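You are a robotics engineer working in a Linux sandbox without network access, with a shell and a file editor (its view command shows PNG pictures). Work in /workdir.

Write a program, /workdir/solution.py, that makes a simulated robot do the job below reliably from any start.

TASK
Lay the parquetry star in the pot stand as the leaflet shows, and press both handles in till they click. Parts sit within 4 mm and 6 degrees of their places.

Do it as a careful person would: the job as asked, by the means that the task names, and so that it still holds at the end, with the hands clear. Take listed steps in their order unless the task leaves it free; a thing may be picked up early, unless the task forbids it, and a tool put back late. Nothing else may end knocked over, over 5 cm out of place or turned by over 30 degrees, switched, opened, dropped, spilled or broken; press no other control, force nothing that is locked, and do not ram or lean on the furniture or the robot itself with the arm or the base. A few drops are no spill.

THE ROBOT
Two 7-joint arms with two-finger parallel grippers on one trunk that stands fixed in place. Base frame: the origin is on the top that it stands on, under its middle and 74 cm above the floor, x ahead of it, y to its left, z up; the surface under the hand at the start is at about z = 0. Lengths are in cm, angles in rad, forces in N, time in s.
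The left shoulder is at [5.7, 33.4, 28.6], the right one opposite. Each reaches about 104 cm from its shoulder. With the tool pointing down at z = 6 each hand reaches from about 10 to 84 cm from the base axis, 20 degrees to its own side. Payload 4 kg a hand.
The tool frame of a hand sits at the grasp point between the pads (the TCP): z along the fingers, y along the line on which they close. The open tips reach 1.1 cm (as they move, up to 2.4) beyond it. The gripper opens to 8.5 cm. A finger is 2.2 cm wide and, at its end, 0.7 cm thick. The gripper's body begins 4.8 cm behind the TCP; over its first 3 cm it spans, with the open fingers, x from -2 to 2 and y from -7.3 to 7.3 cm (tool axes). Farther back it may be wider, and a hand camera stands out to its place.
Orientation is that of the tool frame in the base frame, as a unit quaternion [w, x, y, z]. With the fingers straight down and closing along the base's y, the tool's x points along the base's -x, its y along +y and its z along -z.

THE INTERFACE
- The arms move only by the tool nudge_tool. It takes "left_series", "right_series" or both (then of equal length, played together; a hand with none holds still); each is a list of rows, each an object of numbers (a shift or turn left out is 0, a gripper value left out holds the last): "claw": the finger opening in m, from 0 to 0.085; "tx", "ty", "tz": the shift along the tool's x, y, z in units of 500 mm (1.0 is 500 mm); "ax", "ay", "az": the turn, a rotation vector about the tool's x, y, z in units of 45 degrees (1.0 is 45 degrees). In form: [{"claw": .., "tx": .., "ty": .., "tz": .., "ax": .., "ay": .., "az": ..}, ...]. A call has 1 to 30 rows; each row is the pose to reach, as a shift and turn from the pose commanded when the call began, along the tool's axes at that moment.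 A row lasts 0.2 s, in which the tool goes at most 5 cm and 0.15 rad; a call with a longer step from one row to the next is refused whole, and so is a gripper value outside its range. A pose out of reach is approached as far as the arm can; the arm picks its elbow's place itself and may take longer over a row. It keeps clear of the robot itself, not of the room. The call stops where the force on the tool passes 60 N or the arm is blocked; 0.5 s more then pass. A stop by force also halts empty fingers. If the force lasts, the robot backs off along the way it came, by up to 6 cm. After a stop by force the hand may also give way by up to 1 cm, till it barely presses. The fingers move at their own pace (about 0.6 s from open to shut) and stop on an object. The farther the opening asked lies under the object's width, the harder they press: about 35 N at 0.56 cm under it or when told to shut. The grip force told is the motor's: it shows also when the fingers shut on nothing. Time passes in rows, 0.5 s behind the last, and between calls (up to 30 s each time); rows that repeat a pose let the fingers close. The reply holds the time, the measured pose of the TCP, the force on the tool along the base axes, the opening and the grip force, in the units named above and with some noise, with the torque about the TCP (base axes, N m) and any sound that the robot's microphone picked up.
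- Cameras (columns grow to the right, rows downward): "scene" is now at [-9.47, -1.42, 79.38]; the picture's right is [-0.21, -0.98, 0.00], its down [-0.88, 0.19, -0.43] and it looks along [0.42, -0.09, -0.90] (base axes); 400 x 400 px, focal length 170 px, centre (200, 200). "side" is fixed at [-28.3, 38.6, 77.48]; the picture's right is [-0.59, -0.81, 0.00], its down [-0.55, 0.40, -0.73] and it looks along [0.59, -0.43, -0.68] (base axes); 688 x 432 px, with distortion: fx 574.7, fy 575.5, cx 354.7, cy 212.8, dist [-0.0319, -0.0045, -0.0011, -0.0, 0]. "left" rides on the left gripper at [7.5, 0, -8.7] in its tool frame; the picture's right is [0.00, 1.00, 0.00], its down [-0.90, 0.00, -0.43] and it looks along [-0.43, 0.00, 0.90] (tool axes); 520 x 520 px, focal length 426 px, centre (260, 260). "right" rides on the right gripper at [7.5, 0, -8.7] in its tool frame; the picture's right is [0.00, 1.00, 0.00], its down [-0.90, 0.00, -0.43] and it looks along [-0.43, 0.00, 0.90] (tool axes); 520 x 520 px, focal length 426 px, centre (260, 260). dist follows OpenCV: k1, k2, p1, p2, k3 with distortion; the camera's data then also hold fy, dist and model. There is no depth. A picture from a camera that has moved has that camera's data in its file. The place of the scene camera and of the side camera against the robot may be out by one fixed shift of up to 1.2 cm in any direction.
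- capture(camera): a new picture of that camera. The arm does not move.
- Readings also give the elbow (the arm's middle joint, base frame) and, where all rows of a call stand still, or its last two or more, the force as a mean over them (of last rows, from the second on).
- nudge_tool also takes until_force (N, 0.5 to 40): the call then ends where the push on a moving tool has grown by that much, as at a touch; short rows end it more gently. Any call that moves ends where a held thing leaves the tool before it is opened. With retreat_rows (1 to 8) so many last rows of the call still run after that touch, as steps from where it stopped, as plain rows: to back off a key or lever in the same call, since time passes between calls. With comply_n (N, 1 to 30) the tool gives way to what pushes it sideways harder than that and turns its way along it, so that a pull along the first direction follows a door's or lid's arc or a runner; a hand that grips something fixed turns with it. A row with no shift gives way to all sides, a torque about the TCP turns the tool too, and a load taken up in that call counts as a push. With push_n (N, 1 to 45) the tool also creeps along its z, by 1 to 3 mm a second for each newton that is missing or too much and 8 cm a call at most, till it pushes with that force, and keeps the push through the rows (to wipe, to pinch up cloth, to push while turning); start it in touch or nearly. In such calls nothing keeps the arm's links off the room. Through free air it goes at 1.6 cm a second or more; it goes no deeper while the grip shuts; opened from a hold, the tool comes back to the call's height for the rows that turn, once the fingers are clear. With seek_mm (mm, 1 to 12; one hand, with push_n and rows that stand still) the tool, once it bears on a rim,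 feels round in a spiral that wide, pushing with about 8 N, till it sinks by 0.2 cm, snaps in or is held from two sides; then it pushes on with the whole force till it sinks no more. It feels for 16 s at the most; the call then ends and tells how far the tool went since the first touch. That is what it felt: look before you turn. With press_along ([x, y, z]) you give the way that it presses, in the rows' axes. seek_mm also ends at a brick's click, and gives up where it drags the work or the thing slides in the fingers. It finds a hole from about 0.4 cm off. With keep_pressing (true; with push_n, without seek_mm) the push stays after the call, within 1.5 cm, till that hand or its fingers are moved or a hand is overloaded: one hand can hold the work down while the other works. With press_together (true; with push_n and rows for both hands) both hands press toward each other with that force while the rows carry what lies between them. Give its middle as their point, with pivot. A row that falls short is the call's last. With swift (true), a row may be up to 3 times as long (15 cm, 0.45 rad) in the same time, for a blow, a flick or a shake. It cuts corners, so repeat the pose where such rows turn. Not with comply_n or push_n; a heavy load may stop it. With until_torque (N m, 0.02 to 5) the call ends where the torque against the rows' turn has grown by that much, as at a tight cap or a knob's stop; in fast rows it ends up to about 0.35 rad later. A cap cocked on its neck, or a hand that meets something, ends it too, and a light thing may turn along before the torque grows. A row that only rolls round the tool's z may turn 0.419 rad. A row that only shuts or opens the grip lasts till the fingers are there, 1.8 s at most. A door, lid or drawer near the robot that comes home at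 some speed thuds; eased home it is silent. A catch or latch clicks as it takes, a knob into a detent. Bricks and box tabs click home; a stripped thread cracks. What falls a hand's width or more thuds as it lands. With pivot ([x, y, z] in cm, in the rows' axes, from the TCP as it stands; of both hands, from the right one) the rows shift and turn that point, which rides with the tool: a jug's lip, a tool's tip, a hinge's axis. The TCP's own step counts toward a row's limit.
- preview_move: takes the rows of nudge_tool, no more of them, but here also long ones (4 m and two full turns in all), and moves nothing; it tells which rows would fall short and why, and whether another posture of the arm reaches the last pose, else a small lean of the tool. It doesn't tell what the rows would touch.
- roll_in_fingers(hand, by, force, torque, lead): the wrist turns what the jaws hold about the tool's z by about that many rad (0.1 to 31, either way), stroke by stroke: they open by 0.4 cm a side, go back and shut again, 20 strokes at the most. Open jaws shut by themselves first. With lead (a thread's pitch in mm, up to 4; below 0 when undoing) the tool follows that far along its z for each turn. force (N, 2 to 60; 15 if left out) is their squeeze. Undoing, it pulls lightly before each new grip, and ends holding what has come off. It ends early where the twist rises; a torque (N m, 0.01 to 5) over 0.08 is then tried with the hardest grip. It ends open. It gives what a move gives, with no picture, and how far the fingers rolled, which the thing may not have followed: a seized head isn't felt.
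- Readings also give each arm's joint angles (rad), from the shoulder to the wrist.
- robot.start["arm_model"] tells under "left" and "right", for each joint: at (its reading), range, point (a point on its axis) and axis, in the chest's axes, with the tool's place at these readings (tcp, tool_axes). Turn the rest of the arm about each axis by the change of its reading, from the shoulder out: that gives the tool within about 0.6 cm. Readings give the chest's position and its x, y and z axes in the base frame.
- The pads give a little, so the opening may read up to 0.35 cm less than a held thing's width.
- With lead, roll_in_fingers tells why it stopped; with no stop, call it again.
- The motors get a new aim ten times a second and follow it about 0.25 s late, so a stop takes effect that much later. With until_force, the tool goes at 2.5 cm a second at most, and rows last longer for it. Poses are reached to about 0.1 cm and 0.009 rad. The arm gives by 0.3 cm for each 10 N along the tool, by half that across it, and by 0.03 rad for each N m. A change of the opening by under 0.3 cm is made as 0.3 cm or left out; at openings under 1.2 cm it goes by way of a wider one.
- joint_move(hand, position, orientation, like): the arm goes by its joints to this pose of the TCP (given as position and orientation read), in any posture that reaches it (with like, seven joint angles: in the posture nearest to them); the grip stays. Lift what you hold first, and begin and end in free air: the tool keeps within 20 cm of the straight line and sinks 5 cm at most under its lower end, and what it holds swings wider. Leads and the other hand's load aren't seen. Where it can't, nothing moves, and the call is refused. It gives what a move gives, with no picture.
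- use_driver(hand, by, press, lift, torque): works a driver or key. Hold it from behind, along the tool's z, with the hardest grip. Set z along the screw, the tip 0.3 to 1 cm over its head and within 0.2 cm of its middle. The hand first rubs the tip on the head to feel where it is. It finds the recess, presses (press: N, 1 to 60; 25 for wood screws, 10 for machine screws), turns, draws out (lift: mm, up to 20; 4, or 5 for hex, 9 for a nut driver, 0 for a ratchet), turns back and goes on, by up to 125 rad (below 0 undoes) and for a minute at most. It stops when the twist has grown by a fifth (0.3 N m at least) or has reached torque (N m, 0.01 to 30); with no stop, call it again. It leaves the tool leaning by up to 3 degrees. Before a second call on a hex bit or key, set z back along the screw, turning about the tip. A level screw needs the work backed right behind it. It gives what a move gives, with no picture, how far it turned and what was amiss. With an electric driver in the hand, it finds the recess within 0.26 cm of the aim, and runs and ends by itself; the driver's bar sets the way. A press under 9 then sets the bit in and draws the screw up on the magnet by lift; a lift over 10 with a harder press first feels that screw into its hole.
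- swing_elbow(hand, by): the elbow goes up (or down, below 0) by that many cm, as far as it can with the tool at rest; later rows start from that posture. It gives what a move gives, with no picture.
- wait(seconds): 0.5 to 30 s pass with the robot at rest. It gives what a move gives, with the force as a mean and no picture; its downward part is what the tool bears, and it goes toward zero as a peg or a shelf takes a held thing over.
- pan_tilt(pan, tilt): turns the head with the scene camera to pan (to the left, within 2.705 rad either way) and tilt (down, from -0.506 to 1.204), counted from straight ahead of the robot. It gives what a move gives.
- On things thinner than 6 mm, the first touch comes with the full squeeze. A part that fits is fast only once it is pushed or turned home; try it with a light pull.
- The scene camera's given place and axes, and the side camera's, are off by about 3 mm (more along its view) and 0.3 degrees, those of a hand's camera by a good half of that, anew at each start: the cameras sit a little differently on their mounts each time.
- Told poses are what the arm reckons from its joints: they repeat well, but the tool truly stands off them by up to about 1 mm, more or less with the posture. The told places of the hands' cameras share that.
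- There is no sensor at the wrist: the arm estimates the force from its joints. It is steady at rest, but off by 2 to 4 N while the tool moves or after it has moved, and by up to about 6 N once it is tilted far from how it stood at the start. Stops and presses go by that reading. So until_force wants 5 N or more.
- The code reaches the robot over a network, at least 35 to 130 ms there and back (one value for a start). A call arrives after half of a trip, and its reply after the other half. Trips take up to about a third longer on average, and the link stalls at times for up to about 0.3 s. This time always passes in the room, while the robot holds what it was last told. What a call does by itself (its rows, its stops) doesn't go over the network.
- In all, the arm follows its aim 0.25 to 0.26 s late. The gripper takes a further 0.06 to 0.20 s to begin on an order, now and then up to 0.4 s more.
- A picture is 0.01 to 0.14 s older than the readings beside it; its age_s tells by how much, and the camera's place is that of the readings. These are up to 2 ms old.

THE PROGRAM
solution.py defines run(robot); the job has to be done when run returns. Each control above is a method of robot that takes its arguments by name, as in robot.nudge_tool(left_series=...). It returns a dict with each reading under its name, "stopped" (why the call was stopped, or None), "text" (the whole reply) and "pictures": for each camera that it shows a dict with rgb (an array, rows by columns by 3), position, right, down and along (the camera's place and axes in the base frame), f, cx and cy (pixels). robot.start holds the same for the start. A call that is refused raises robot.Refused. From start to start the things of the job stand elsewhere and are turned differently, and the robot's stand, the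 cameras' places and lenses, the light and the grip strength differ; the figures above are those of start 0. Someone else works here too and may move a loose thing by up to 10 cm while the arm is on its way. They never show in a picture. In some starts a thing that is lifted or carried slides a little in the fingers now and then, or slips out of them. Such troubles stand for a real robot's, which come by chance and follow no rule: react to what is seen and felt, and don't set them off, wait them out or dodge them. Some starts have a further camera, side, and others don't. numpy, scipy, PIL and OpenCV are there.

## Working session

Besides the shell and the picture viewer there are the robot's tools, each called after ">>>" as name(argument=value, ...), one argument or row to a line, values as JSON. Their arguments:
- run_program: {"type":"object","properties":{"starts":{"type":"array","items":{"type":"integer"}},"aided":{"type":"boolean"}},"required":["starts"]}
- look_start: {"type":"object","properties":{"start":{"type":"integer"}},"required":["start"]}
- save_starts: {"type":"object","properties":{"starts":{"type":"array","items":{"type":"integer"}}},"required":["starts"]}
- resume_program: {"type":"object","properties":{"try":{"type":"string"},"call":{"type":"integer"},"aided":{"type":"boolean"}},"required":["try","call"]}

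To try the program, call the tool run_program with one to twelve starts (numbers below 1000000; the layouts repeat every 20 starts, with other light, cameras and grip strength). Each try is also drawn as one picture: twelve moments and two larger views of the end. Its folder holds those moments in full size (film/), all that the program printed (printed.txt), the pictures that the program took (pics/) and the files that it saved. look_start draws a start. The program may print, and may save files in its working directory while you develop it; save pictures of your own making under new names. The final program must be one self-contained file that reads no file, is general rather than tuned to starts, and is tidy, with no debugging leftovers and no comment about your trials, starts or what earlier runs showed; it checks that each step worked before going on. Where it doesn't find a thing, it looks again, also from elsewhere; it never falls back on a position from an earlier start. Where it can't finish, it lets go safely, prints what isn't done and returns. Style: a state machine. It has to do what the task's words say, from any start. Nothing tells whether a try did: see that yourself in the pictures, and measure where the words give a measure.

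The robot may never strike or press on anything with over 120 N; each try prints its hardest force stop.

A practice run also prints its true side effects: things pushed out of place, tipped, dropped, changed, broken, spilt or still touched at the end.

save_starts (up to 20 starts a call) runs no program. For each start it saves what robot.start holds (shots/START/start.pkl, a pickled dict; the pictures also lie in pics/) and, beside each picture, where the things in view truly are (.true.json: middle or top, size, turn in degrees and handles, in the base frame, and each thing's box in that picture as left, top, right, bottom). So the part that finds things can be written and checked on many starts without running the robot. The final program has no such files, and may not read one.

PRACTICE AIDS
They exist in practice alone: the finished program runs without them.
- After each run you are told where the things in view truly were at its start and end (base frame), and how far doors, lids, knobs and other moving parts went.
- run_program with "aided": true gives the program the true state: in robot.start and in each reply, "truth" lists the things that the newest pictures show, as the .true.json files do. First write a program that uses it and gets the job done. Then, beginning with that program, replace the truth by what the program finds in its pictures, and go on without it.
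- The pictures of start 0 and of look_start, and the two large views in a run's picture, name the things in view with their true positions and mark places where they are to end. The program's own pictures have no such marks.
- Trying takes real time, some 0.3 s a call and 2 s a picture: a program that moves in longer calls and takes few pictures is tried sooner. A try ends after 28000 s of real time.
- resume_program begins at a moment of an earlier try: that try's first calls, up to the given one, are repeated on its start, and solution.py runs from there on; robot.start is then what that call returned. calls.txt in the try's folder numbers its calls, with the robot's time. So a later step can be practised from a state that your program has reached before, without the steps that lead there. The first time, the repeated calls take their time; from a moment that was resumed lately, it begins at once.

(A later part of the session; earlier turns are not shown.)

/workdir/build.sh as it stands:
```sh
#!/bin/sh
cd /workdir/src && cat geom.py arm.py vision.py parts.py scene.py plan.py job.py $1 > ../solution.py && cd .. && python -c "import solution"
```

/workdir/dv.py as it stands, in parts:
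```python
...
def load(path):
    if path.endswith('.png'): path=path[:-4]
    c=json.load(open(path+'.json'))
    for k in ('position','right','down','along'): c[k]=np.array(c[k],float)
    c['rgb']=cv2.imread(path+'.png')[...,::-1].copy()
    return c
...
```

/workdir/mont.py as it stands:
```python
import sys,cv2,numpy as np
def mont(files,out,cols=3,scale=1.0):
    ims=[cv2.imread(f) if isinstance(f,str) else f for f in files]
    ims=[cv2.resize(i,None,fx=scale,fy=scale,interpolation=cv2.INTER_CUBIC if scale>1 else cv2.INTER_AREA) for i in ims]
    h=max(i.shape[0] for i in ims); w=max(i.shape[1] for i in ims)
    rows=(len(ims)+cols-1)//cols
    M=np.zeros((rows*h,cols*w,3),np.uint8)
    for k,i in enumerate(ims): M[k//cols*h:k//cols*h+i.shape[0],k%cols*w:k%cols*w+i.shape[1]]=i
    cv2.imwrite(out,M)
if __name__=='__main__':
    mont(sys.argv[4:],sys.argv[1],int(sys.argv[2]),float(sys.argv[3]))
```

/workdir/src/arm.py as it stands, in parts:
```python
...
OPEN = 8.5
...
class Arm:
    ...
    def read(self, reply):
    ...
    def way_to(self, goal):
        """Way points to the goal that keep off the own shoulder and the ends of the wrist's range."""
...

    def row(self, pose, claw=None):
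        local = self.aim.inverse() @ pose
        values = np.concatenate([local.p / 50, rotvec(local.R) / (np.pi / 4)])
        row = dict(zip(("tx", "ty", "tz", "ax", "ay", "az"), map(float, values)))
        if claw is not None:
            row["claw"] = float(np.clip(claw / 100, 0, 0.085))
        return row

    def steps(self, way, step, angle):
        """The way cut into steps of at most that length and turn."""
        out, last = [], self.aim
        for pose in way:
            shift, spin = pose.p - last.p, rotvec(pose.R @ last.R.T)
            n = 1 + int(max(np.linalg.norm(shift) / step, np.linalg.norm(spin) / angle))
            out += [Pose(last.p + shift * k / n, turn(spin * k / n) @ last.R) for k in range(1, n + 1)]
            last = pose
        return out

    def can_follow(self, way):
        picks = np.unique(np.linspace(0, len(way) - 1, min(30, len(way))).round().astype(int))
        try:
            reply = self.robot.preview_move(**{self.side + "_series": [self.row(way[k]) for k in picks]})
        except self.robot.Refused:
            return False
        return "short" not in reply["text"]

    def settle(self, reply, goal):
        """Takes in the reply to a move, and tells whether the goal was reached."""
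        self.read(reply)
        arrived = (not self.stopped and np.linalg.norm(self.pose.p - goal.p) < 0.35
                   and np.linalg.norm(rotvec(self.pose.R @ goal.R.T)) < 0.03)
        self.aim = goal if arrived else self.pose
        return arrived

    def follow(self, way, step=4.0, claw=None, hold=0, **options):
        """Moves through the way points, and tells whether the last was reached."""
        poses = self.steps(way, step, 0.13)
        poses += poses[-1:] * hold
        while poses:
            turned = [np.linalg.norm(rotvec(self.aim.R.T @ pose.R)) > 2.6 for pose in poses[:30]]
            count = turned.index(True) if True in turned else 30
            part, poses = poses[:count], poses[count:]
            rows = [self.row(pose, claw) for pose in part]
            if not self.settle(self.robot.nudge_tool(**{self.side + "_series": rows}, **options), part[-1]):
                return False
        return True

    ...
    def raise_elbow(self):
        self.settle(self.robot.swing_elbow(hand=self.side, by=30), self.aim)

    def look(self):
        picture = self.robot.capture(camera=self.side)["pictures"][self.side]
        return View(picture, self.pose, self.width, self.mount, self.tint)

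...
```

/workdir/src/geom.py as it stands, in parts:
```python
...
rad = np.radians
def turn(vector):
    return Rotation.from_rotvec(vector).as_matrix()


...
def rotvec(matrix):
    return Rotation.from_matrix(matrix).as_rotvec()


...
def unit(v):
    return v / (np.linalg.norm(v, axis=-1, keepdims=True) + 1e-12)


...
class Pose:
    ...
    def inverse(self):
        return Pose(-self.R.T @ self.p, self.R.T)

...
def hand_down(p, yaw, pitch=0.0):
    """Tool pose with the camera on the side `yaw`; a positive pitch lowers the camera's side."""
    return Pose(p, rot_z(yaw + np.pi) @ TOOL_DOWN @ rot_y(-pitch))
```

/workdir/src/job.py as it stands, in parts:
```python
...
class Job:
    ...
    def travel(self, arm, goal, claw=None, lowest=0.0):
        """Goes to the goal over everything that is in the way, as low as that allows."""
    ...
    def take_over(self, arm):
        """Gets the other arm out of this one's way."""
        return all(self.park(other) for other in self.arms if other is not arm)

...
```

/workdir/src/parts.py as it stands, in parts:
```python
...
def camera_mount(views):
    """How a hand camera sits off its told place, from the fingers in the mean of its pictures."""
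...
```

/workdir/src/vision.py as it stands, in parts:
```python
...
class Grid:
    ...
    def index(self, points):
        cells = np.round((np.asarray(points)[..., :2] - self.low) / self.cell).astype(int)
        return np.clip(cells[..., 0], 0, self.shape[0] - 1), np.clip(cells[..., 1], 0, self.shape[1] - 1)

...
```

```bash
cd /workdir && cat src/job.py src/dbg.py
```

```text
# ---------------------------------------------------------------- the job

class Job:
    """A state machine: each state is a method that returns the next state."""

    STEP_LIMIT, SURVEY_LIMIT = 420, 7

    def __init__(self, robot):
        self.robot = robot
        self.arms = [Arm(robot, side) for side in ("left", "right")]
        self.scene = Scene(self.arms)
        self.planner = Planner(self.scene, self.arms)
        self.task = None
        self.holding = False
        self.surveys = 0

    def run(self):
        state = self.survey
        for _ in range(self.STEP_LIMIT):
            if state == self.finish:
                break
            state = state()
        self.finish()

    # ------------------------------------------------------------ moving about

    def park(self, arm):
        side = np.sign(arm.shoulder[1]) * rad(55)
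        pose = hand_down(arm.shoulder * [1, 1, 0] + 33 * heading(side) + 32 * UP, side)
        return flat_distance(arm.pose.p, pose.p) < 1 or self.travel(arm, pose, claw=OPEN, lowest=32)

    def travel(self, arm, goal, claw=None, lowest=0.0):
        """Goes to the goal over everything that is in the way, as low as that allows."""
        points = hand_points(max(arm.width, claw or 0))
        if self.holding and arm is self.task.arm:
            points = np.vstack([points, self.task.hold(self.task.thing.points())])
        for attempt in range(3):
            way = arm.way_to(goal)
            for height in np.arange(max(lowest, min(way[0].p[2], goal.p[2])), 42, 1.0):
                raised = [pose.moved(max(0.0, height - pose.p[2]) * UP) for pose in way]
                if self.clear(raised, points, height):
                    break
            if arm.can_follow(raised + [goal]):
                return arm.follow(raised + [goal], claw=claw)
            if attempt == 0:
                arm.raise_elbow()
            lowest = height + 8 * attempt
        return False

    def clear(self, way, points, height):
        if self.scene.stand is None:
            return height >= 32
        return self.scene.room().gap(np.vstack([pose(points) for pose in way]), 1.0) > 0.9

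    def take_over(self, arm):
        """Gets the other arm out of this one's way."""
        return all(self.park(other) for other in self.arms if other is not arm)

    def overview(self, arm, p, height=17.0):
        """A view of the point from above, turned as little as the arm allows, or None."""
        poses = [hand_down(p * [1, 1, 0] + z * UP, arm.aim.yaw + turned) for z in (height, height + 8)
                 for turned in rad([0, 45, -45, 90, -90, 135, -135, 180])]
        room = self.scene.room()
        for pose in poses:
            if arm.strain(pose) < 1.2 and room.gap(pose(hand_points(OPEN))) > 1 and self.travel(arm, pose, claw=OPEN):
                return arm.look()
        return None

    def nearest_arm(self, p):
        """The arm that is best placed over the point; the one at work if it can reach it."""
        def cost(arm):
            return arm.strain(hand_down(p * [1, 1, 0] + 8 * UP, arm.bearing(p))) + 0.5 * (arm.pose.p[2] > 28)
        return min(self.arms, key=cost)

    # ------------------------------------------------------------ states

    def survey(self):
        """Sweeps both hand cameras over the table and finds everything on it."""
        scene = self.scene
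        if self.surveys == self.SURVEY_LIMIT:
            return self.finish
        shift = np.array([(0, 0, 0), (4, 8, -2), (-3, -5, -3), (7, 3, 2)][self.surveys % 4])
        self.surveys += 1
        self.planner.refused.clear()
        views = []
        for arm, stations in zip(self.arms, ((52, 36, 20, 4), (-58, -42, -26, -10))):
            self.take_over(arm)
            own = [arm.look() for y in stations
                   if self.travel(arm, hand_down(shift + (37, y, 33), 0.0, rad(-15)), claw=OPEN, lowest=33)]
            if own and arm.tint is None:
                mount, match = camera_mount(own)
                if match < 0.6:
                    return self.survey
                arm.mount, arm.tint = mount, board_tint(own)
                own = [view.corrected(arm.mount, arm.tint) for view in own]
            views += own
        scene.board = scene.board or find_board(views)
        scene.leaflet = scene.leaflet or (scene.board and find_leaflet(views, scene.board))
        stand = scene.leaflet and find_stand(views, scene.stand.yaw if scene.stand else 0.0)
        if not stand:
            return self.survey
        scene.stand = stand.pose
        scene.scan(views)
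        return self.choose

    def choose(self):
        if any(place.kind == "handle" and place.filled and not place.clicked and place.nudges < 3
               for place in self.scene.places):
            return self.press
        if not self.scene.open_places():
            return self.review
        self.task = self.planner.next_task()
        return self.approach if self.task else self.survey

    def approach(self):
        """Looks at the part closely from two sides, since it may have been moved."""
        task, scene = self.task, self.scene
        arm, thing, grasp = task.arm, task.thing, task.grasp()
        self.take_over(arm)
        room = scene.room()
        outward = heading(arm.bearing(grasp.p))
        aside = [grasp.backed(9).moved(2 * UP + 6 * s * way) for way in (thing.pose.R[:, 1] * [1, 1, 0], outward) for s in (1, -1)]
        first = min(aside, key=lambda pose: arm.strain(pose) + 9 * (room.gap(pose(hand_points(OPEN))) < 1.5)
                    + 0.5 * aside.index(pose))
        if not self.travel(arm, first, claw=OPEN):
            return self.refuse
        views = [arm.look()]
        if not self.travel(arm, grasp.backed(5), claw=max(task.grip.opening, 6.0)):
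            return self.refuse
        views.append(arm.look())
        scene.scan(views)
        seen = [other for other in scene.loose if scene.same(other, thing)]
        if not seen:
            return self.search
        moved = seen[0].pose
        thing.pose = min((moved, moved @ HALF_TURN), key=lambda pose: np.linalg.norm(rotvec(pose.R @ thing.pose.R.T)))
        scene.loose[scene.loose.index(seen[0])] = thing
        usable = self.planner.graspable(thing, task.grip, scene.room(without=thing)) and arm.strain(task.grasp()) < np.inf
        shift = np.linalg.norm(task.grasp().p - grasp.p) + 5 * np.linalg.norm(rotvec(task.grasp().R @ grasp.R.T))
        if usable and shift < 3.5:
            return self.pick
        thing.failures += 0.2
        return self.choose

    def refuse(self):
        """Notes a grip that the arm could not get to."""
        self.planner.refused.add((self.task.arm, self.task.thing, self.task.grip))
        self.task.thing.failures += 0.3
        return self.choose

    def search(self):
        """Looks around where a part was last, after it has been moved or has slipped."""
        arm, thing = self.task.arm, self.task.thing
        self.holding = False
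        view = self.overview(arm, thing.pose.p, 22.0)
        if view is None:
            return self.survey
        self.scene.refit_stand([view])
        self.scene.scan([view])
        return self.choose

    def pick(self):
        task = self.task
        arm, grip, grasp = task.arm, task.grip, task.grasp()
        if not (arm.move(grasp.backed(2.5), claw=grip.opening) and arm.can_follow([grasp])):
            return self.refuse
        if arm.move_exactly(grasp, [0, 0, 2], 0.06, until_force=12):
            arm.grip(grip.width - 0.6)
            self.holding = abs(arm.width - grip.width) < 0.3
        if self.holding and arm.move(arm.aim.moved(2.5 * UP), step=1.0) and self.still_held():
            self.scene.loose.remove(task.thing)
            return self.carry if task.place else self.put_aside
        task.thing.failures += 1
        self.let_go(grip.opening)
        return self.search

    def still_held(self):
        arm = self.task.arm
        self.task.thing.pose = arm.pose @ self.task.hold
        return abs(arm.width - self.task.grip.width) < 0.3

    def let_go(self, opening):
        arm = self.task.arm
        arm.grip(opening)
        self.holding = False
        arm.move(arm.aim.backed(4), step=1.5)

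    def lost(self):
        """The part has left the fingers."""
        self.still_held()
        self.holding = False
        self.task.arm.move(self.task.arm.aim.moved(3 * UP))
        return self.search

    def measure_hold(self, view):
        """Finds how the part sits in the fingers, and tells whether it is there."""
        task = self.task
        guess = view.tool @ task.hold
        if task.thing.is_handle:
            fit = fit_handle(guess, [view], (0.2, 0.04, 0.15, 0.02, 0.12, 0.02), view.tool.R)
        else:
            fit = fit_model(guess, [view], tile_edges, (0.2, 0.03, 0.1, 0.015, 0.04, 0.01), view.tool.R)
        if fit.match > 0.55:
            task.hold = view.tool.inverse() @ fit.pose
        return self.still_held() and fit.match > 0.55

    def carry(self):
        task = self.task
        arm, goal = task.arm, self.scene.stand @ task.goal
        hover = task.tool_for(goal.moved((2.6 if not task.thing.is_handle else 2.8) * UP))
        arrived = self.travel(arm, hover)
        if not self.still_held():
            return self.lost
        if not arrived:
            self.planner.refused.add((arm, task.place, round(hover.yaw)))
            return self.put_aside
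        return self.align

    def align(self):
        """Sees the held part and the stand in one picture."""
        task, scene = self.task, self.scene
        view = task.arm.look()
        if not self.measure_hold(view):
            return self.put_aside if self.still_held() else self.lost
        if not scene.refit_stand([view], task.thing.solids()):
            return self.put_aside
        tool = task.tool_for(scene.stand @ task.goal)
        if np.linalg.norm(rotvec(task.hold.R @ task.grip.tool.R)) > 0.2 or task.arm.strain(tool) == np.inf:
            return self.put_aside
        return self.insert if task.thing.is_handle else self.lay

    def put_aside(self):
        """Sets the held part down on a free spot."""
        task, scene = self.task, self.scene
        if task.place:
            task.thing.failures += 0.5
            task = self.task = self.planner.set_aside(task, []) or task
        if task.place:
            return self.finish
        arm = task.arm
        arrived = self.travel(arm, task.tool_for(task.goal.moved(2.5 * UP)))
        if not self.still_held():
            return self.lost
        if arrived:
            self.measure_hold(arm.look())
            arm.move(task.tool_for(task.goal.moved(0.1 * UP)), until_force=7)
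        else:
            arm.move(arm.aim.moved(-arm.aim.p[2] * UP), until_force=7)
        self.still_held()
        self.let_go(min(OPEN, task.grip.width + 1.0))
        scene.loose.append(task.thing)
        return self.choose

    def lay(self):
        """Lowers the tile a little outside its place, slides it in against its neighbours and lets it go."""
        task, scene = self.task, self.scene
        arm, opening = task.arm, TILE_WIDTH + 0.7
        outward = unit(scene.stand.R @ task.goal.p * [1, 1, 0]) * (task.thing.kind != "cream")
        over_rim = (STAND_DEPTH + 0.15) * UP
        if not arm.move(task.tool_for((scene.stand @ task.goal).moved(over_rim + 0.9 * outward)), until_force=8):
            return self.withdraw
        view = arm.look()
        if not (self.measure_hold(view) and scene.refit_stand([view], task.thing.solids(), slack=0.1)):
            return self.withdraw
        goal, room = scene.stand @ task.goal, scene.room()
        fingers = np.vstack([hand_points(TILE_WIDTH), hand_points(opening)])
        drop = next((z for z in np.arange(0.08, 1.1, 0.02) if room.gap(task.tool_for(goal.moved(z * UP))(fingers)) > 0.14), None)
        if drop is None:
            return self.withdraw
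        level = max(drop, over_rim[2]) * UP
        if not (arm.follow([task.tool_for(goal.moved(level + d * outward)) for d in (0.9, 0)], step=0.3)
                and arm.move_exactly(task.tool_for(goal.moved(drop * UP)), task.hold.p, step=0.3)):
            return self.withdraw
        self.still_held()
        self.let_go(opening)
        return self.check

    def withdraw(self):
        """Lifts the part off its place after a try that did not work."""
        task = self.task
        task.arm.move(task.arm.aim.moved(2.5 * UP), step=1.0)
        if not self.still_held():
            return self.lost
        task.thing.failures += 0.5
        return self.align if task.thing.failures % 1.5 < 1 else self.put_aside

    def seated(self, place, views):
        """Whether the views show the right tile lying flat in this place."""
        pose = self.scene.stand @ place.pose
        flat = fit_tile(pose, views, flat=True, edges=tile_top_edges, reaches=(6, 4, 3))
        off = pose.inverse() @ flat.pose
        self.note = (flat.match, off.p, off.yaw)
        return (flat.match > 0.6 and np.hypot(*off.p[:2]) < 0.35 and abs(off.yaw) < rad(4.5)
                and tile_colour(flat.pose, views) == place.kind)

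    def check(self):
        """Looks whether the tile has dropped into its place."""
        task, scene = self.task, self.scene
        arm, place = task.arm, task.place
        arm.move(arm.aim.moved(6 * UP), claw=OPEN)
        views = [arm.look()]
        place.filled = True
        scene.refit_stand(views)
        if self.seated(place, views):
            return self.choose
        place.filled = False
        return self.search

    def insert(self):
        """Feeds the handle's pegs into the holes of a tab."""
        task, scene = self.task, self.scene
        arm, pegs = task.arm, [0, 0, -PEG_END]
        arm.heard = ""

        def above(height):
            return task.tool_for((scene.stand @ task.goal).moved(height * UP))

        free = PEG_END - COLLAR
        if not arm.move(above(free + 0.7), step=1.0):
            return self.withdraw
        view = arm.look()
        if not (self.measure_hold(view) and scene.refit_stand([view], task.thing.solids(), slack=0.1)
                and arm.move_exactly(above(free + 0.25), task.hold(pegs), step=0.5)):
            return self.withdraw
        arm.move(above(0.1), until_force=6, step=0.15)
        if not self.still_held():
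            return self.lost
        if task.thing.pose.p[2] - (scene.stand @ task.goal).p[2] > 0.5:
            return self.withdraw
        self.let_go(OPEN)
        task.place.filled = True
        task.place.clicked = "snap" in arm.heard or "click" in arm.heard
        return self.choose

    def press(self):
        """Presses on the middle of a handle's bar with shut fingers, ever harder till it clicks."""
        scene = self.scene
        place = next(p for p in scene.places if p.kind == "handle" and p.filled and not p.clicked and p.nudges < 3)
        place.nudges += 1
        seat = scene.stand @ place.pose
        arm, yaw = min(((arm, yaw) for arm in self.arms for yaw in (0, np.pi)), key=lambda option: option[0].strain(
            seat @ hand_down(3 * UP, option[1])) + 0.3 * (option[0].pose.p[2] > 28))
        self.take_over(arm)
        if not self.travel(arm, seat @ hand_down(9 * UP, yaw), claw=OPEN):
            return self.choose
        view = arm.look()
        scene.refit_stand([view])
        seat = scene.stand @ place.pose
        fit = fit_handle(seat, [view], (0.1, 0.1, 0.15, 0.03, 0.03, 0.02))
        if fit.match < 0.55 or np.linalg.norm(fit.pose.p - seat.p) > 0.6:
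            place.filled, place.nudges = False, 0
            return self.survey
        touch = Pose(fit.pose.p, seat.R) @ hand_down((finger_reach(0) + BAR_WIDTH / 2) * UP, yaw)
        arm.heard = ""
        arm.move(touch.moved(1.5 * UP), claw=0, hold=4)
        rest = arm.force[2]
        arm.move(touch.moved(-0.5 * UP), until_force=6, step=0.2)
        pushed = arm.aim
        for _ in range(14):
            place.clicked = "snap" in arm.heard or "click" in arm.heard
            if place.clicked or abs(arm.force[2] - rest) > 50 or touch.p[2] - arm.pose.p[2] > 0.8:
                break
            arm.aim, pushed = pushed, pushed.moved(-0.2 * UP)
            arm.move(pushed, hold=1)
        arm.move(touch.moved(4 * UP), step=1.0)
        return self.choose

    def review(self):
        return self.finish

    def finish(self):
        if self.holding:
            self.task.arm.move(self.task.arm.aim.moved(-self.task.arm.aim.p[2] * UP), until_force=7)
            self.let_go(OPEN)
        for arm in self.arms:
            self.park(arm)
        places = self.scene.places
        missing = [f"{sum(p.kind == kind and not p.filled for p in places)} {kind} not in place"
                   for kind in ORDER if any(p.kind == kind and not p.filled for p in places)]
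        missing += ["a handle did not click" for p in places if p.kind == "handle" and p.filled and not p.clicked]
        print("Not done: " + "; ".join(missing) if missing else "The star is laid and both handles have clicked.")


def run(robot):
    Job(robot).run()


import pickle, time, traceback
np.set_printoptions(precision=2, suppress=True, linewidth=200)
LOG, LOOKS = [], []
class Spy:
    def __init__(s, r): s.r = r; s.start = r.start; s.Refused = r.Refused; s.n = 0; s.truth = []; s.t = 0; s.events = []
    def __getattr__(s, n):
        def f(**k):
            s.n += 1
            try: d = getattr(s.r, n)(**k)
            except s.Refused as e:
                LOG.append(f'    [{s.n}] {n} REFUSED {str(e)[:160]}'); raise
            T = d.get('truth')
            if T is not None: s.truth = T.get('things', []) if isinstance(T, dict) else T
            s.t = d.get('time_s', s.t)
            if n == 'preview_move':
                if 'short' in d['text']: LOG.append(f'    [{s.n}] preview {d["text"][:260]!r}')
            elif d.get('stopped') or d.get('heard'): LOG.append(f'    [{s.n}] {n} stopped={d.get("stopped")} heard={d.get("heard")} F={d.get("left_force")} {d.get("right_force")}')
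            return d
        return f
def terr(spy, kind, pose):
    P = pose([0, 0, -1.7 if kind == 'handle' else -.65]); T = [t for t in spy.truth if kind in t['name']]
    if not T: return ''
    t = min(T, key=lambda t: flat_distance(P, t['centre']))
    yaw = np.degrees(pose.yaw if kind != 'handle' else np.arctan2(pose.R[1, 1], pose.R[0, 1]) + np.pi / 2)
    return f"err {P - t['centre']} yaw {wrap(yaw - t['yaw'], 180):.1f} tilt {np.degrees(pose.tilt):.1f}/{t['tilt']}"
def run(robot):
    spy = Spy(robot); job = Job(spy); cur = ['']; t0 = time.time()
    for arm in job.arms:
        def look(arm=arm, old=arm.look):
            v = old(); LOOKS.append(dict(n=spy.n, side=arm.side, tool=(arm.pose.p, arm.pose.R), width=arm.width, state=cur[0], truth=spy.truth, cam=np.array(v.picture['position']),
                kind=job.task and job.task.thing.kind, pose=job.task and (job.task.thing.pose.p, job.task.thing.pose.R), hold=job.task and (job.task.hold.p, job.task.hold.R),
                stand=job.scene.stand and (job.scene.stand.p, job.scene.stand.R), filled=[p.filled for p in job.scene.places], place=job.task and job.task.place and job.scene.places.index(job.task.place))); return v
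        arm.look = look
    names = [n for n in 'survey choose approach refuse search pick lost carry align put_aside lay withdraw check insert press review nudge settle relocate shove'.split() if hasattr(job, n)]
    for n in names:
        def st(n=n, old=getattr(job, n)):
            cur[0] = n; c0 = time.process_time(); job.note = ''; k = len(LOG); n0 = spy.n
            nxt = old(); t = job.task; info = ''
            if n == 'survey': info = ' '.join(f'{k}:{sum(x.kind == k for x in job.scene.loose)}' for k in ORDER)
            elif n == 'choose' and t and nxt.__name__ == 'approach': info = f'{t.thing.kind} {t.thing.pose.p} {t.arm.side} w{t.grip.width}/{t.grip.opening} cost {t.cost:.1f} -> {job.scene.places.index(t.place) if t.place else t.goal.p} q3 {t.arm.joints[2]:.2f}'
            elif n in ('approach', 'align'): info = terr(spy, t.thing.kind, t.thing.pose)
            if n in ('align', 'lay', 'insert'): d = t.hold @ t.grip.tool; info += f' hold {t.hold.p - t.grip.tool.inverse().p} {np.degrees(rotvec(d.R))} stand {job.scene.stand.p} {np.degrees(job.scene.stand.yaw):.1f}'
            if n == 'check': info = terr(spy, t.thing.kind, job.scene.stand @ t.place.pose)
            LOG.insert(k, f'{n0:4d} {spy.t:5.0f}s {n}>{nxt.__name__} {info} {job.note} cpu {time.process_time() - c0:.1f}')
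            return nxt
        st.__name__ = n; setattr(job, n, st)
    try: job.run()
    except Exception: LOG.append(traceback.format_exc()); print(LOG[-1][-700:])
    open('log.txt', 'w').write('\n'.join(LOG) + '\n')
    S = job.scene; pk = lambda p: p and (p.p, p.R)
    pickle.dump(dict(looks=LOOKS, cams={a.side: (pk(a.mount), a.tint) for a in job.arms}, board=pk(S.board), leaflet=pk(S.leaflet)), open('looks.pkl', 'wb'))
    from collections import Counter
    print(f'{spy.t:.0f}s sim {time.time() - t0:.0f}s real', {k: v for k, v in Counter(l.split()[2].split('>')[0] for l in LOG if l[:4].strip().isdigit()).items() if k not in ('choose', 'carry', 'align', 'check')})
```

```bash
cd /workdir && ls runs | tail -5; d=$(ls -d runs/010*); ls $d; cut -c1-330 $d/log.txt | head -30; cat lib.py; python - <<'E'
import pickle
s=pickle.load(open('/workdir/shots/16/start.pkl','rb'))
import numpy as np
for side in ('left','right'):
    m=s['arm_model'][side]
    print(side, np.round(m['axis'],2).tolist(), np.round(m['at'],2), m['range'])
    print(s[side+'_position'],s[side+'_joint angles'])
E
```

```text
007_start117
007_start119
008_start16
009_start16
010_start16
calls.txt
film
film.png
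log.txt
looks.pkl
pics
printed.txt
solution.py
   0    24s survey>choose cream:2 black:1 red:3 handle:1  cpu 6.3
    [1] preview 'right hand would fall short: row 17, 18, 19, 20, 21, 22 (row 17: joint 6, 7 at its end (1 is at the shoulder); short by 1.2 cm and 2.217 rad; another posture of the arm reaches the last pose)'
    [3] preview 'right hand would fall short: row 17, 18, 19, 20, 21, 22 (row 17: joint 6, 7 at its end (1 is at the shoulder); short by 1.2 cm and 2.217 rad; another posture of the arm reaches the last pose)'
    [4] preview 'right hand would fall short: row 17, 18, 19, 20, 21, 22 (row 17: joint 6, 7 at its end (1 is at the shoulder); short by 1.3 cm and 2.443 rad; another posture of the arm reaches the last pose)'
    [15] preview 'left hand would fall short: row 7, 8 (row 7: the arm would meet the other arm; short by 2.0 cm and 0.0 rad; no clear posture reaches the last pose from here; it does with the tool turned by [0.0, -0.262, 0.0] rad about the base axes)'
    [17] preview 'left hand would fall short: row 7, 8 (row 7: the arm would meet the other arm; short by 2.0 cm and 0.0 rad; no clear posture reaches the last pose from here; it does with the tool turned by [0.0, -0.262, 0.0] rad about the base axes)'
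    [18] preview 'left hand would fall short: row 7, 8 (row 7: the arm would meet the other arm; short by 2.7 cm and 0.017 rad; no clear posture reaches the last pose from here; it does with the tool turned by [0.0, -0.262, 0.0] rad about the base axes)'
    [21] preview 'right hand would fall short: row 20, 21 (row 20: joint 6, 7 at its end (1 is at the shoulder); short by 1.5 cm and 2.723 rad; another posture of the arm reaches the last pose)'
    [23] preview 'right hand would fall short: row 20, 21 (row 20: joint 6, 7 at its end (1 is at the shoulder); short by 1.5 cm and 2.723 rad; another posture of the arm reaches the last pose)'
    [24] preview 'right hand would fall short: row 20, 21 (row 20: joint 6, 7 at its end (1 is at the shoulder); short by 1.5 cm and 2.932 rad; another posture of the arm reaches the last pose)'
    [25] preview 'right hand would fall short: row 15, 16 (row 15: joint 6, 7 at its end (1 is at the shoulder); short by 1.1 cm and 2.094 rad; another posture of the arm reaches the last pose)'
    [27] preview 'right hand would fall short: row 15, 16 (row 15: joint 6, 7 at its end (1 is at the shoulder); short by 1.1 cm and 2.094 rad; another posture of the arm reaches the last pose)'
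    [28] preview 'right hand would fall short: row 15, 16 (row 15: joint 6, 7 at its end (1 is at the shoulder); short by 1.2 cm and 2.356 rad; another posture of the arm reaches the last pose)'
    [29] preview 'right hand would fall short: row 12, 13 (row 12: joint 6, 7 at its end (1 is at the shoulder); short by 0.7 cm and 1.606 rad; another posture of the arm reaches the last pose)'
    [31] preview 'right hand would fall short: row 12, 13 (row 12: joint 6, 7 at its end (1 is at the shoulder); short by 0.7 cm and 1.606 rad; another posture of the arm reaches the last pose)'
    [32] preview 'right hand would fall short: row 12, 13 (row 12: joint 6, 7 at its end (1 is at the shoulder); short by 0.8 cm and 1.885 rad; another posture of the arm reaches the last pose)'
    [33] preview 'right hand would fall short: row 14, 15 (row 14: joint 6, 7 at its end (1 is at the shoulder); short by 0.2 cm and 1.431 rad; another posture of the arm reaches the last pose)'
    [35] preview 'right hand would fall short: row 14, 15 (row 14: joint 6, 7 at its end (1 is at the shoulder); short by 0.2 cm and 1.431 rad; another posture of the arm reaches the last pose)'
    [36] preview 'right hand would fall short: row 14, 15 (row 14: joint 6, 7 at its end (1 is at the shoulder); short by 0.3 cm and 1.676 rad; another posture of the arm reaches the last pose)'
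  36    24s choose>approach cream [40.82 16.35  2.19] left w3.55/4.7 cost 0.2 -> 1 q3 1.44  cpu 0.4
  36    39s approach>pick err [ 0.06 -0.    0.  ] yaw 0.3 tilt 0.0/0  cpu 1.1
    [37] preview 'right hand would fall short: row 17, 18, 19, 20, 21, 22 (row 17: joint 6, 7 at its end (1 is at the shoulder); short by 1.2 cm and 2.217 rad; another posture of the arm reaches the last pose)'
    [39] preview 'right hand would fall short: row 17, 18, 19, 20, 21, 22 (row 17: joint 6, 7 at its end (1 is at the shoulder); short by 1.2 cm and 2.217 rad; another posture of the arm reaches the last pose)'
    [40] preview 'right hand would fall short: row 17, 18, 19, 20, 21, 22 (row 17: joint 6, 7 at its end (1 is at the shoulder); short by 1.3 cm and 2.443 rad; another posture of the arm reaches the last pose)'
  46    51s pick>carry   cpu 0.0
  57    52s carry>put_aside   cpu 0.0
    [58] preview 'left hand would fall short: row 4, 5, 6, 7, 8 (row 4: the arm would meet the other arm; short by 0.8 cm and 0.035 rad; no clear posture reaches the last pose from here; it does with the tool turned by [0.192, -0.192, 0.0] rad about the base axes)'
    [60] preview 'left hand would fall short: row 4, 5, 6, 7, 8 (row 4: the arm would meet the other arm; short by 0.9 cm and 0.035 rad; no clear posture reaches the last pose from here; it does with the tool turned by [0.192, -0.192, 0.0] rad about the base axes)'
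    [61] preview 'left hand would fall short: row 4, 5, 6, 7, 8 (row 4: the arm would meet the other arm; short by 1.3 cm and 0.052 rad; no clear posture reaches the last pose from here; it does with the tool turned by [0.192, -0.192, 0.0] rad about the base axes)'
  61    58s put_aside>choose   cpu 0.2
import json,glob,pickle,os
for _f in ('geom','arm','vision','parts','scene','plan'):
    if os.path.exists(f'/workdir/src/{_f}.py'): exec(open(f'/workdir/src/{_f}.py').read())
from dv import load,truth
from mont import mont
NOM=Pose([7.53,0,-8.77],np.array([[0,1,0],[-.9026,0,-.4305],[-.4305,0,.9026]]).T)
def mkview(path,width=8.52,mount=Pose([0,0,0]),tint=np.array([4.6,4.6,4.47]),tool=None):
    c=load(path); cam=Pose(c['position'],np.stack([c['right'],c['down'],c['along']],1))
    v=View(c,tool or cam@NOM.inverse(),width,mount,tint); v.raw=c['rgb']; return v
def startview(s,h):
    d=pickle.load(open(f'/workdir/shots/{s}/start.pkl','rb')); w,x,y,z=d[h+'_orientation']
    T=Pose(d[h+'_position'],Rotation.from_quat([x,y,z,w]).as_matrix())
    v=View(d['pictures'][h],T,d[h+'_width'],Pose([0,0,0]),np.array([4.6,4.6,4.47])); v.raw=d['pictures'][h]['rgb']; return v
def draw(v,items,scale=2,gamma=0.6,crop=None,mask=None):
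    im=(255*(v.raw/255.)**gamma).astype(np.uint8)[...,::-1].copy()
    if mask is not None: im[mask==0,0]=150
    im=cv2.resize(im,None,fx=scale,fy=scale,interpolation=cv2.INTER_CUBIC)
    for segs,col in items:
        for a,b in ((v.project(segs)+.5)*scale-.5):
            cv2.line(im,tuple((np.clip(a,-9e3,9e3)*16).astype(int).tolist()),tuple((np.clip(b,-9e3,9e3)*16).astype(int).tolist()),col,1,cv2.LINE_AA,4)
    if crop is not None:
        P,r=crop; u=(v.project(P)*scale).astype(int); im=np.pad(im,((r*4,r*4),(r*4,r*4),(0,0))); u=np.clip(u+r*4,r,im.shape[0]-r)
        im=im[u[1]-r:u[1]+r,u[0]-r:u[0]+r]
    return im
import warnings,time; warnings.simplefilter('ignore')
np.set_printoptions(precision=2,suppress=True,linewidth=170)
def survey_views(R):
    out=[]
    for h in('left','right'):
        F=sorted(glob.glob(R+f'/pics/*_{h}.png'))[1:]; V=[mkview(f) for f in F]
        m,q=camera_mount(V); t=board_tint(V); out+=[mkview(f,mount=m,tint=t) for f in F]
    return out
left [[0.0, 0.0, -1.0], [0.74, 0.68, 0.0], [0.23, -0.25, 0.94], [-0.46, 0.82, 0.33], [0.8, 0.55, -0.25], [-0.56, 0.83, -0.0], [0.0, 0.0, -1.0]] [ 0.83  0.34  1.35  1.76 -0.35  1.32 -2.54] [[-3.05433, 3.05433], [-2.19911, 2.19911], [-3.05433, 3.05433], [0.03491, 2.53073], [-3.05433, 3.05433], [-2.04204, 2.04204], [-3.05433, 3.05433]]
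[42.25, 39.47, 28.99] [0.829, 0.344, 1.353, 1.759, -0.347, 1.316, -2.541]
right [[0.0, 0.0, 1.0], [-0.69, 0.72, 0.0], [-0.22, -0.21, -0.95], [-0.7, 0.71, 0.01], [-0.71, -0.7, 0.08], [-0.7, 0.71, -0.0], [-0.0, 0.0, 1.0]] [ 0.76  0.31 -0.02  1.33  0.01  1.49  2.36] [[-3.05433, 3.05433], [-2.19911, 2.19911], [-3.05433, 3.05433], [0.03491, 2.53073], [-3.05433, 3.05433], [-2.04204, 2.04204], [-3.05433, 3.05433]]
[37.58, -1.94, 35.24] [0.761, 0.314, -0.019, 1.335, 0.007, 1.494, 2.361]
```

```bash
cd /workdir && python - <<'E'
import re
p='src/arm.py'; s=open(p).read()
a=s.index("    def row(self"); b=s.index("    def steps(self")
s=s[:a]+'''    def series(self, poses, claw=None):
        """The poses as rows for this hand; their turns run on past half a turn."""
        rows, last = [], np.zeros(3)
        for pose in poses:
            local = self.aim.inverse() @ pose
            spin = rotvec(local.R)
            last = min((spin, spin - 2 * np.pi * unit(spin)), key=lambda v: np.linalg.norm(v - last))
            rows.append(dict(zip(("tx", "ty", "tz", "ax", "ay", "az"), map(float, [*local.p / 50, *last / rad(45)]))))
            if claw is not None:
                rows[-1]["claw"] = float(np.clip(claw / 100, 0, 0.085))
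        return {self.side + "_series": rows}

'''+s[b:]
s=s.replace('''self.robot.preview_move(**{self.side + "_series": [self.row(way[k]) for k in picks]})''','''self.robot.preview_move(**self.series([way[k] for k in picks]))''')
s=s.replace('''            rows = [self.row(pose, claw) for pose in part]
            if not self.settle(self.robot.nudge_tool(**{self.side + "_series": rows}, **options), part[-1]):''','''            if not self.settle(self.robot.nudge_tool(**self.series(part, claw), **options), part[-1]):''')
open(p,'w').write(s)
p='src/job.py'; s=open(p).read()
s=s.replace('''            self.take_over(arm)
            own = [arm.look() for y in stations
                   if self.travel(arm, hand_down(shift + (37, y, 33), 0.0, rad(-15)), claw=OPEN, lowest=33)]
            if own and arm.tint is None:
                mount, match = camera_mount(own)
''','''            self.take_over(arm)
            own = [arm.look() for y in stations
                   if self.travel(arm, hand_down(shift + (37, y, 33), 0.0, rad(-15)), claw=OPEN, lowest=33)]
            if arm.tint is None:
                mount, match = camera_mount(own) if len(own) > 2 else (None, 0)
''')
s=s.replace('''        for attempt in range(3):
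            way = arm.way_to(goal)
''','''        if abs(arm.joints[2]) > 0.5:
            arm.raise_elbow()
        for attempt in range(3):
            way = arm.way_to(goal)
''')
open(p,'w').write(s)
E
./build.sh dbg.py
```

```text
(no output)
```

>>> run_program(
  starts=[16],
  aided=true,
)

```text
start 16: the program ran to its end; ended at 784 s after 545 calls; force stops 0; side effects: none; picture: runs/011_start16/film.png
truly, at the start (base frame, cm): cream diamond middle [32.0, 24.3, 1.6], turned 24.0 degrees; black diamond middle [23.2, 16.5, 1.6], turned -14.0 degrees; cream diamond middle [23.2, -23.7, 1.6], turned -14.0 degrees; black diamond middle [32.0, -17.1, 1.6], turned 24.0 degrees; cream diamond middle [40.8, 16.5, 1.6], turned -8.0 degrees; black diamond middle [44.6, -25.5, 1.6], turned 157.0 degrees; red diamond middle [32.0, 17.1, 1.6], turned 24.0 degrees; red diamond middle [20.2, 24.8, 1.6], turned -64.0 degrees; red diamond middle [32.6, 38.5, 0.7], turned -17.0 degrees; red diamond middle [17.9, -3.6, 1.4], turned -101.0 degrees; red diamond middle [40.8, -16.5, 1.6], turned -8.0 degrees; red diamond middle [32.0, -24.3, 1.6], turned 24.0 degrees; bar handle middle [40.9, 32.5, 1.5], turned -68.0 degrees; bar handle middle [37.9, -44.1, 0.6], turned -95.0 degrees; pot stand middle [32.0, 0.0, 1.8], turned -90.0 degrees; parquetry project board middle [32.0, 0.0, 1.2], turned -90.0 degrees
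truly, at the end (base frame, cm): cream diamond middle [28.8, 1.7, 2.6], turned -30.0 degrees; black diamond middle [28.9, -1.9, 2.6], turned 30.0 degrees; cream diamond middle [32.0, -3.8, 2.6], turned -90.0 degrees; black diamond middle [35.1, -2.0, 2.6], turned -30.0 degrees; cream diamond middle [35.1, 1.8, 2.6], turned 30.0 degrees; black diamond middle [32.0, 3.5, 2.6], turned -90.0 degrees; red diamond middle [32.0, 17.1, 1.6], turned 24.0 degrees; red diamond middle [38.2, 0.0, 2.6], turned -90.0 degrees; red diamond middle [32.6, 38.5, 0.7], turned -17.0 degrees; red diamond middle [17.9, -3.6, 1.4], turned -101.0 degrees; red diamond middle [35.2, 5.3, 2.6], turned -30.0 degrees; red diamond middle [28.9, 5.4, 2.6], turned 30.0 degrees; bar handle middle [40.9, 32.5, 1.5], turned -68.0 degrees; bar handle middle [37.9, -44.1, 0.6], turned -95.0 degrees
Not done: 4 red not in place; 2 handle not in place
784s sim 645s real {'survey': 8, 'approach': 17, 'pick': 9, 'lay': 9, 'search': 7}
```

```bash
cd /workdir && grep -v preview runs/011_start16/log.txt | cut -c1-200 | head -120; grep -c preview runs/011_start16/log.txt
```

```text
   0    45s survey>choose cream:3 black:3 red:6 handle:2  cpu 13.0
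  34    45s choose>approach cream [40.77 16.32  2.19] left w3.55/4.7 cost 0.2 -> 1 q3 1.04  cpu 0.5
  34    71s approach>pick err [ 0.02  0.03 -0.01] yaw 0.2 tilt 0.0/0  cpu 0.9
  43    78s pick>carry   cpu 0.0
  48    80s carry>align   cpu 0.0
  50    80s align>lay err [-0.04  0.01  0.02] yaw -0.2 tilt 1.4/0 hold [-0.03 -0.05 -0.05] [-0.56  1.31  0.09] stand [31.99 -0.05  2.6 ] 0.2  cpu 0.1
  51    90s lay>check  hold [-0.01 -0.03 -0.12] [-0.74  1.35  0.24] stand [31.98 -0.03  2.69] 0.1  cpu 0.1
  61    91s check>choose err [-0.03 -0.07  0.01] yaw -1.0 tilt 0.0/0 (0.73694611003771, array([-0.1 , -0.08,  0.02]), 0.00044387172152061765) cpu 0.1
  63    91s choose>approach cream [31.98 24.3   2.23] right w3.55/4.7 cost 0.2 -> 2 q3 0.65  cpu 0.3
  63   111s approach>pick err [-0.01 -0.    0.02] yaw -0.7 tilt 4.0/0  cpu 1.2
  74   118s pick>carry   cpu 0.0
  80   121s carry>align   cpu 0.0
  82   121s align>lay err [0.13 0.01 0.16] yaw -0.2 tilt 5.0/4 hold [ 0.07 -0.01 -0.02] [0.97 5.03 0.  ] stand [32.04 -0.03  2.53] -0.0  cpu 0.1
  83   128s lay>check  hold [ 0.05  0.02 -0.08] [1.57 5.17 0.07] stand [32.01 -0.05  2.55] 0.1  cpu 0.1
  89   129s check>choose err [ 0.11  0.03 -0.07] yaw -0.0 tilt 0.0/0 (0.6598853318860134, array([-0.05,  0.01,  0.03]), -0.026753128229274836) cpu 0.1
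  91   129s choose>approach cream [ 23.28 -23.63   2.21] left w3.55/4.7 cost 0.3 -> 0 q3 1.30  cpu 0.1
  91   148s approach>pick err [ 0.   -0.    0.03] yaw 0.1 tilt 0.0/0  cpu 0.9
 101   156s pick>carry   cpu 0.0
 107   160s carry>align   cpu 0.0
 109   160s align>lay err [0.1  0.2  0.01] yaw 0.8 tilt 3.3/0 hold [-0.14  0.04  0.03] [ 0.55 -3.29 -0.78] stand [32.19 -0.03  2.62] 0.1  cpu 0.1
 110   167s lay>check  hold [-0.17  0.04  0.05] [ 0.81 -3.81 -0.83] stand [32.2  -0.04  2.61] 0.1  cpu 0.1
 117   168s check>choose err [ 0.09  0.15 -0.  ] yaw 0.1 tilt 0.0/0 (0.8295238186317233, array([0.3 , 0.11, 0.06]), -0.027816561188322517) cpu 0.1
 119   168s choose>approach black [ 32.06 -17.14   2.3 ] right w3.55/4.7 cost 0.2 -> 4 q3 0.85  cpu 0.7
 119   187s approach>pick err [-0.09 -0.06 -0.05] yaw -0.1 tilt 0.0/0  cpu 0.9
 129   196s pick>carry   cpu 0.0
 136   199s carry>align   cpu 0.0
 138   199s align>lay err [ 0.05 -0.02  0.04] yaw 0.2 tilt 1.0/0 hold [ 0.17  0.   -0.03] [0.36 1.06 0.15] stand [32.04  0.    2.52] -0.1  cpu 0.1
 139   206s lay>check  hold [ 0.14 -0.01 -0.07] [0.76 1.55 0.16] stand [32.04 -0.02  2.58] -0.2  cpu 0.2
 145   207s check>choose err [-0.15 -0.01 -0.08] yaw -0.1 tilt 0.0/0 (0.8349116132331847, array([0.18, 0.06, 0.02]), -0.006630675764366759) cpu 0.1
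 147   207s choose>approach black [23.12 16.43  2.19] right w3.55/4.7 cost 0.2 -> 5 q3 0.38  cpu 0.4
 147   213s approach>pick err [ 0.04 -0.    0.  ] yaw -0.3 tilt 0.0/0  cpu 0.8
 153   219s pick>carry   cpu 0.0
 158   222s carry>align   cpu 0.0
 160   222s align>lay err [-0.03 -0.02  0.04] yaw -0.0 tilt 1.5/0 hold [-0.06 -0.02 -0.01] [ 0.76  1.32 -0.25] stand [31.96 -0.07  2.52] 0.1  cpu 0.1
 161   229s lay>check  hold [-0.08 -0.03 -0.03] [1.05 1.15 0.01] stand [32.   -0.06  2.56] -0.0  cpu 0.1
 167   230s check>choose err [-0.07 -0.05 -0.06] yaw 0.0 tilt 0.0/0 (0.7344088220721083, array([0.06, 0.07, 0.03]), -0.012756051367973274) cpu 0.1
 169   230s choose>approach black [ 44.66 -25.51   2.2 ] right w3.55/4.7 cost 0.3 -> 3 q3 0.03  cpu 0.2
 169   240s approach>pick err [ 0.11 -0.03 -0.05] yaw -0.2 tilt 0.0/0  cpu 1.0
 176   248s pick>carry   cpu 0.0
 182   253s carry>align   cpu 0.0
 184   253s align>lay err [ 0.04 -0.04  0.08] yaw 0.0 tilt 1.2/0 hold [-0.14 -0.   -0.05] [-0.36  0.96 -0.26] stand [31.99 -0.07  2.55] -0.1  cpu 0.1
 185   260s lay>check  hold [-0.14 -0.05 -0.04] [-0.39  1.58 -0.02] stand [31.98 -0.05  2.61] -0.1  cpu 0.2
 192   262s check>choose err [-0.05  0.06 -0.06] yaw -0.0 tilt 0.0/0 (0.8663314050408687, array([-0.03, -0.03,  0.03]), 0.011785447382512715) cpu 0.1
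 194   262s choose>approach red [17.97 -3.63  2.38] left w3.55/4.7 cost 0.1 -> 7 q3 0.48  cpu 1.6
 194   285s approach>choose err [ 0.23 -0.05  0.01] yaw 0.2 tilt 22.7/23  cpu 2.0
 205   285s choose>approach black [27.99 -2.69  4.51] right w3.55/4.1 cost 2.0 -> [29.   17.98  2.2 ] q3 0.65  cpu 0.2
 205   306s approach>search err [-0.91 -0.89  1.26] yaw 2.5 tilt 0.0/0  cpu 1.2
 215   310s search>choose   cpu 0.9
 218   310s choose>approach red [17.92 -3.57  2.2 ] right w3.55/4.7 cost 0.1 -> 7 q3 -0.35  cpu 1.1
 218   321s approach>choose err [ 0.03 -0.12 -0.17] yaw -1.8 tilt 22.9/23  cpu 0.9
 225   321s choose>approach cream [30.77 -3.25  4.51] right w3.55/4.1 cost 2.0 -> [32.   17.98  2.2 ] q3 -0.31  cpu 0.2
 225   328s approach>search err [-1.33  0.55  1.26] yaw -1.0 tilt 0.0/0  cpu 1.2
 231   331s search>choose   cpu 1.0
 234   331s choose>approach red [ 40.82 -16.56   2.2 ] left w3.55/4.7 cost 0.2 -> 7 q3 1.03  cpu 1.5
 234   351s approach>pick err [ 0.02  0.02 -0.05] yaw -0.2 tilt 0.0/0  cpu 1.1
 244   358s pick>carry   cpu 0.0
 249   361s carry>align   cpu 0.1
 251   361s align>lay err [0.03 0.01 0.11] yaw -0.2 tilt 0.9/0 hold [-0.03 -0.02 -0.15] [-0.12  1.22  0.13] stand [32.09 -0.02  2.67] 0.0  cpu 0.1
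 252   367s lay>check  hold [-0.05 -0.03 -0.2 ] [-0.26  1.5   0.19] stand [32.09  0.01  2.62] 0.3  cpu 0.2
 258   368s check>choose err [-0.03  0.12 -0.01] yaw 0.1 tilt 0.0/0 (0.8746604819839446, array([-0.11,  0.03,  0.03]), 0.015920430381995164) cpu 0.1
 260   368s choose>approach red [ 31.98 -24.29   2.21] left w3.55/4.7 cost 0.2 -> 8 q3 -0.02  cpu 0.9
 260   375s approach>pick err [-0.06 -0.05  0.04] yaw 0.0 tilt 0.0/0  cpu 0.7
 266   382s pick>carry   cpu 0.0
 271   385s carry>align   cpu 0.0
 273   385s align>lay err [-0.06 -0.1  -0.05] yaw 0.2 tilt 3.1/0 hold [0.03 0.02 0.12] [ 0.68 -2.89 -0.05] stand [31.98 -0.08  2.63] 0.1  cpu 0.1
 274   392s lay>check  hold [0.01 0.01 0.14] [ 1.02 -3.18 -0.09] stand [31.98 -0.07  2.65] 0.0  cpu 0.1
 280   393s check>choose err [-0.07 -0.14 -0.  ] yaw -1.0 tilt 0.0/0 (0.9476042706334531, array([-0.11,  0.  ,  0.05]), 0.015260517750079595) cpu 0.1
 282   393s choose>approach red [20.24 24.78  2.23] right w3.55/4.7 cost 0.3 -> 6 q3 0.61  cpu 0.6
 282   412s approach>pick err [-0.03 -0.07 -0.02] yaw -0.5 tilt 0.0/0  cpu 0.7
 292   418s pick>carry   cpu 0.0
 297   422s carry>align   cpu 0.0
 299   422s align>lay err [-0.04  0.    0.11] yaw 0.2 tilt 0.9/0 hold [ 0.08 -0.01 -0.12] [-0.06  0.76 -0.11] stand [31.98  0.06  2.67] 0.0  cpu 0.1
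 300   429s lay>check  hold [ 0.14 -0.06 -0.03] [ 1.06 -3.18 -0.54] stand [31.95 -0.04  2.65] 0.1  cpu 0.2
 307   430s check>search err [-0.04 -0.04 -0.08] yaw -0.0 tilt 0.0/0 (0.5732872996088066, array([-0.16, -0.02,  0.01]), 0.018609559467690294) cpu 0.1
 309   432s search>choose   cpu 0.9
 312   432s choose>approach black [29.64 -1.45  4.52] right w3.55/4.7 cost 0.0 -> [ 29.   -18.02   2.2 ] q3 -0.39  cpu 0.2
 312   438s approach>search err [0.74 0.45 1.27] yaw -1.1 tilt 0.0/0  cpu 1.0
 318   441s search>choose   cpu 0.9
 321   441s choose>survey   cpu 0.1
 321   484s survey>choose cream:0 black:0 red:4 handle:2  cpu 12.0
 355   484s choose>survey   cpu 0.2
 355   538s survey>choose cream:0 black:0 red:4 handle:2  cpu 10.8
 389   538s choose>survey   cpu 0.1
 389   582s survey>choose cream:0 black:1 red:4 handle:2  cpu 13.8
 419   582s choose>approach black [35.38 -1.88  4.52] left w3.55/4.7 cost 0.0 -> [ 35.   -18.02   2.2 ] q3 0.74  cpu 0.2
 419   611s approach>search err [0.28 0.12 1.27] yaw -1.4 tilt 0.0/0  cpu 1.5
 429   614s search>choose   cpu 1.3
 432   614s choose>approach red [35.51  4.67  4.51] left w3.55/4.7 cost 0.0 -> [ 35.   -18.02   2.2 ] q3 -0.21  cpu 0.4
 432   620s approach>search err [ 0.31 -0.63  1.26] yaw 0.9 tilt 0.0/0  cpu 1.4
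 438   624s search>choose   cpu 1.0
 441   624s choose>survey   cpu 0.2
 441   654s survey>choose cream:0 black:1 red:4 handle:2  cpu 12.8
 468   654s choose>approach black [29.08 -1.98  4.47] right w3.55/4.7 cost 0.0 -> [ 29.   -18.02   2.2 ] q3 -0.81  cpu 0.2
 468   676s approach>search err [ 0.18 -0.08  1.22] yaw -0.6 tilt 0.0/0  cpu 1.1
 476   679s search>choose   cpu 0.8
 479   679s choose>survey   cpu 0.1
 479   716s survey>choose cream:0 black:0 red:4 handle:2  cpu 13.2
 509   716s choose>survey   cpu 0.2
 509   766s survey>choose cream:0 black:0 red:4 handle:2  cpu 13.5
 542   766s choose>survey   cpu 0.2
 542   766s survey>finish cream:0 black:0 red:4 handle:2  cpu 0.0
0
```

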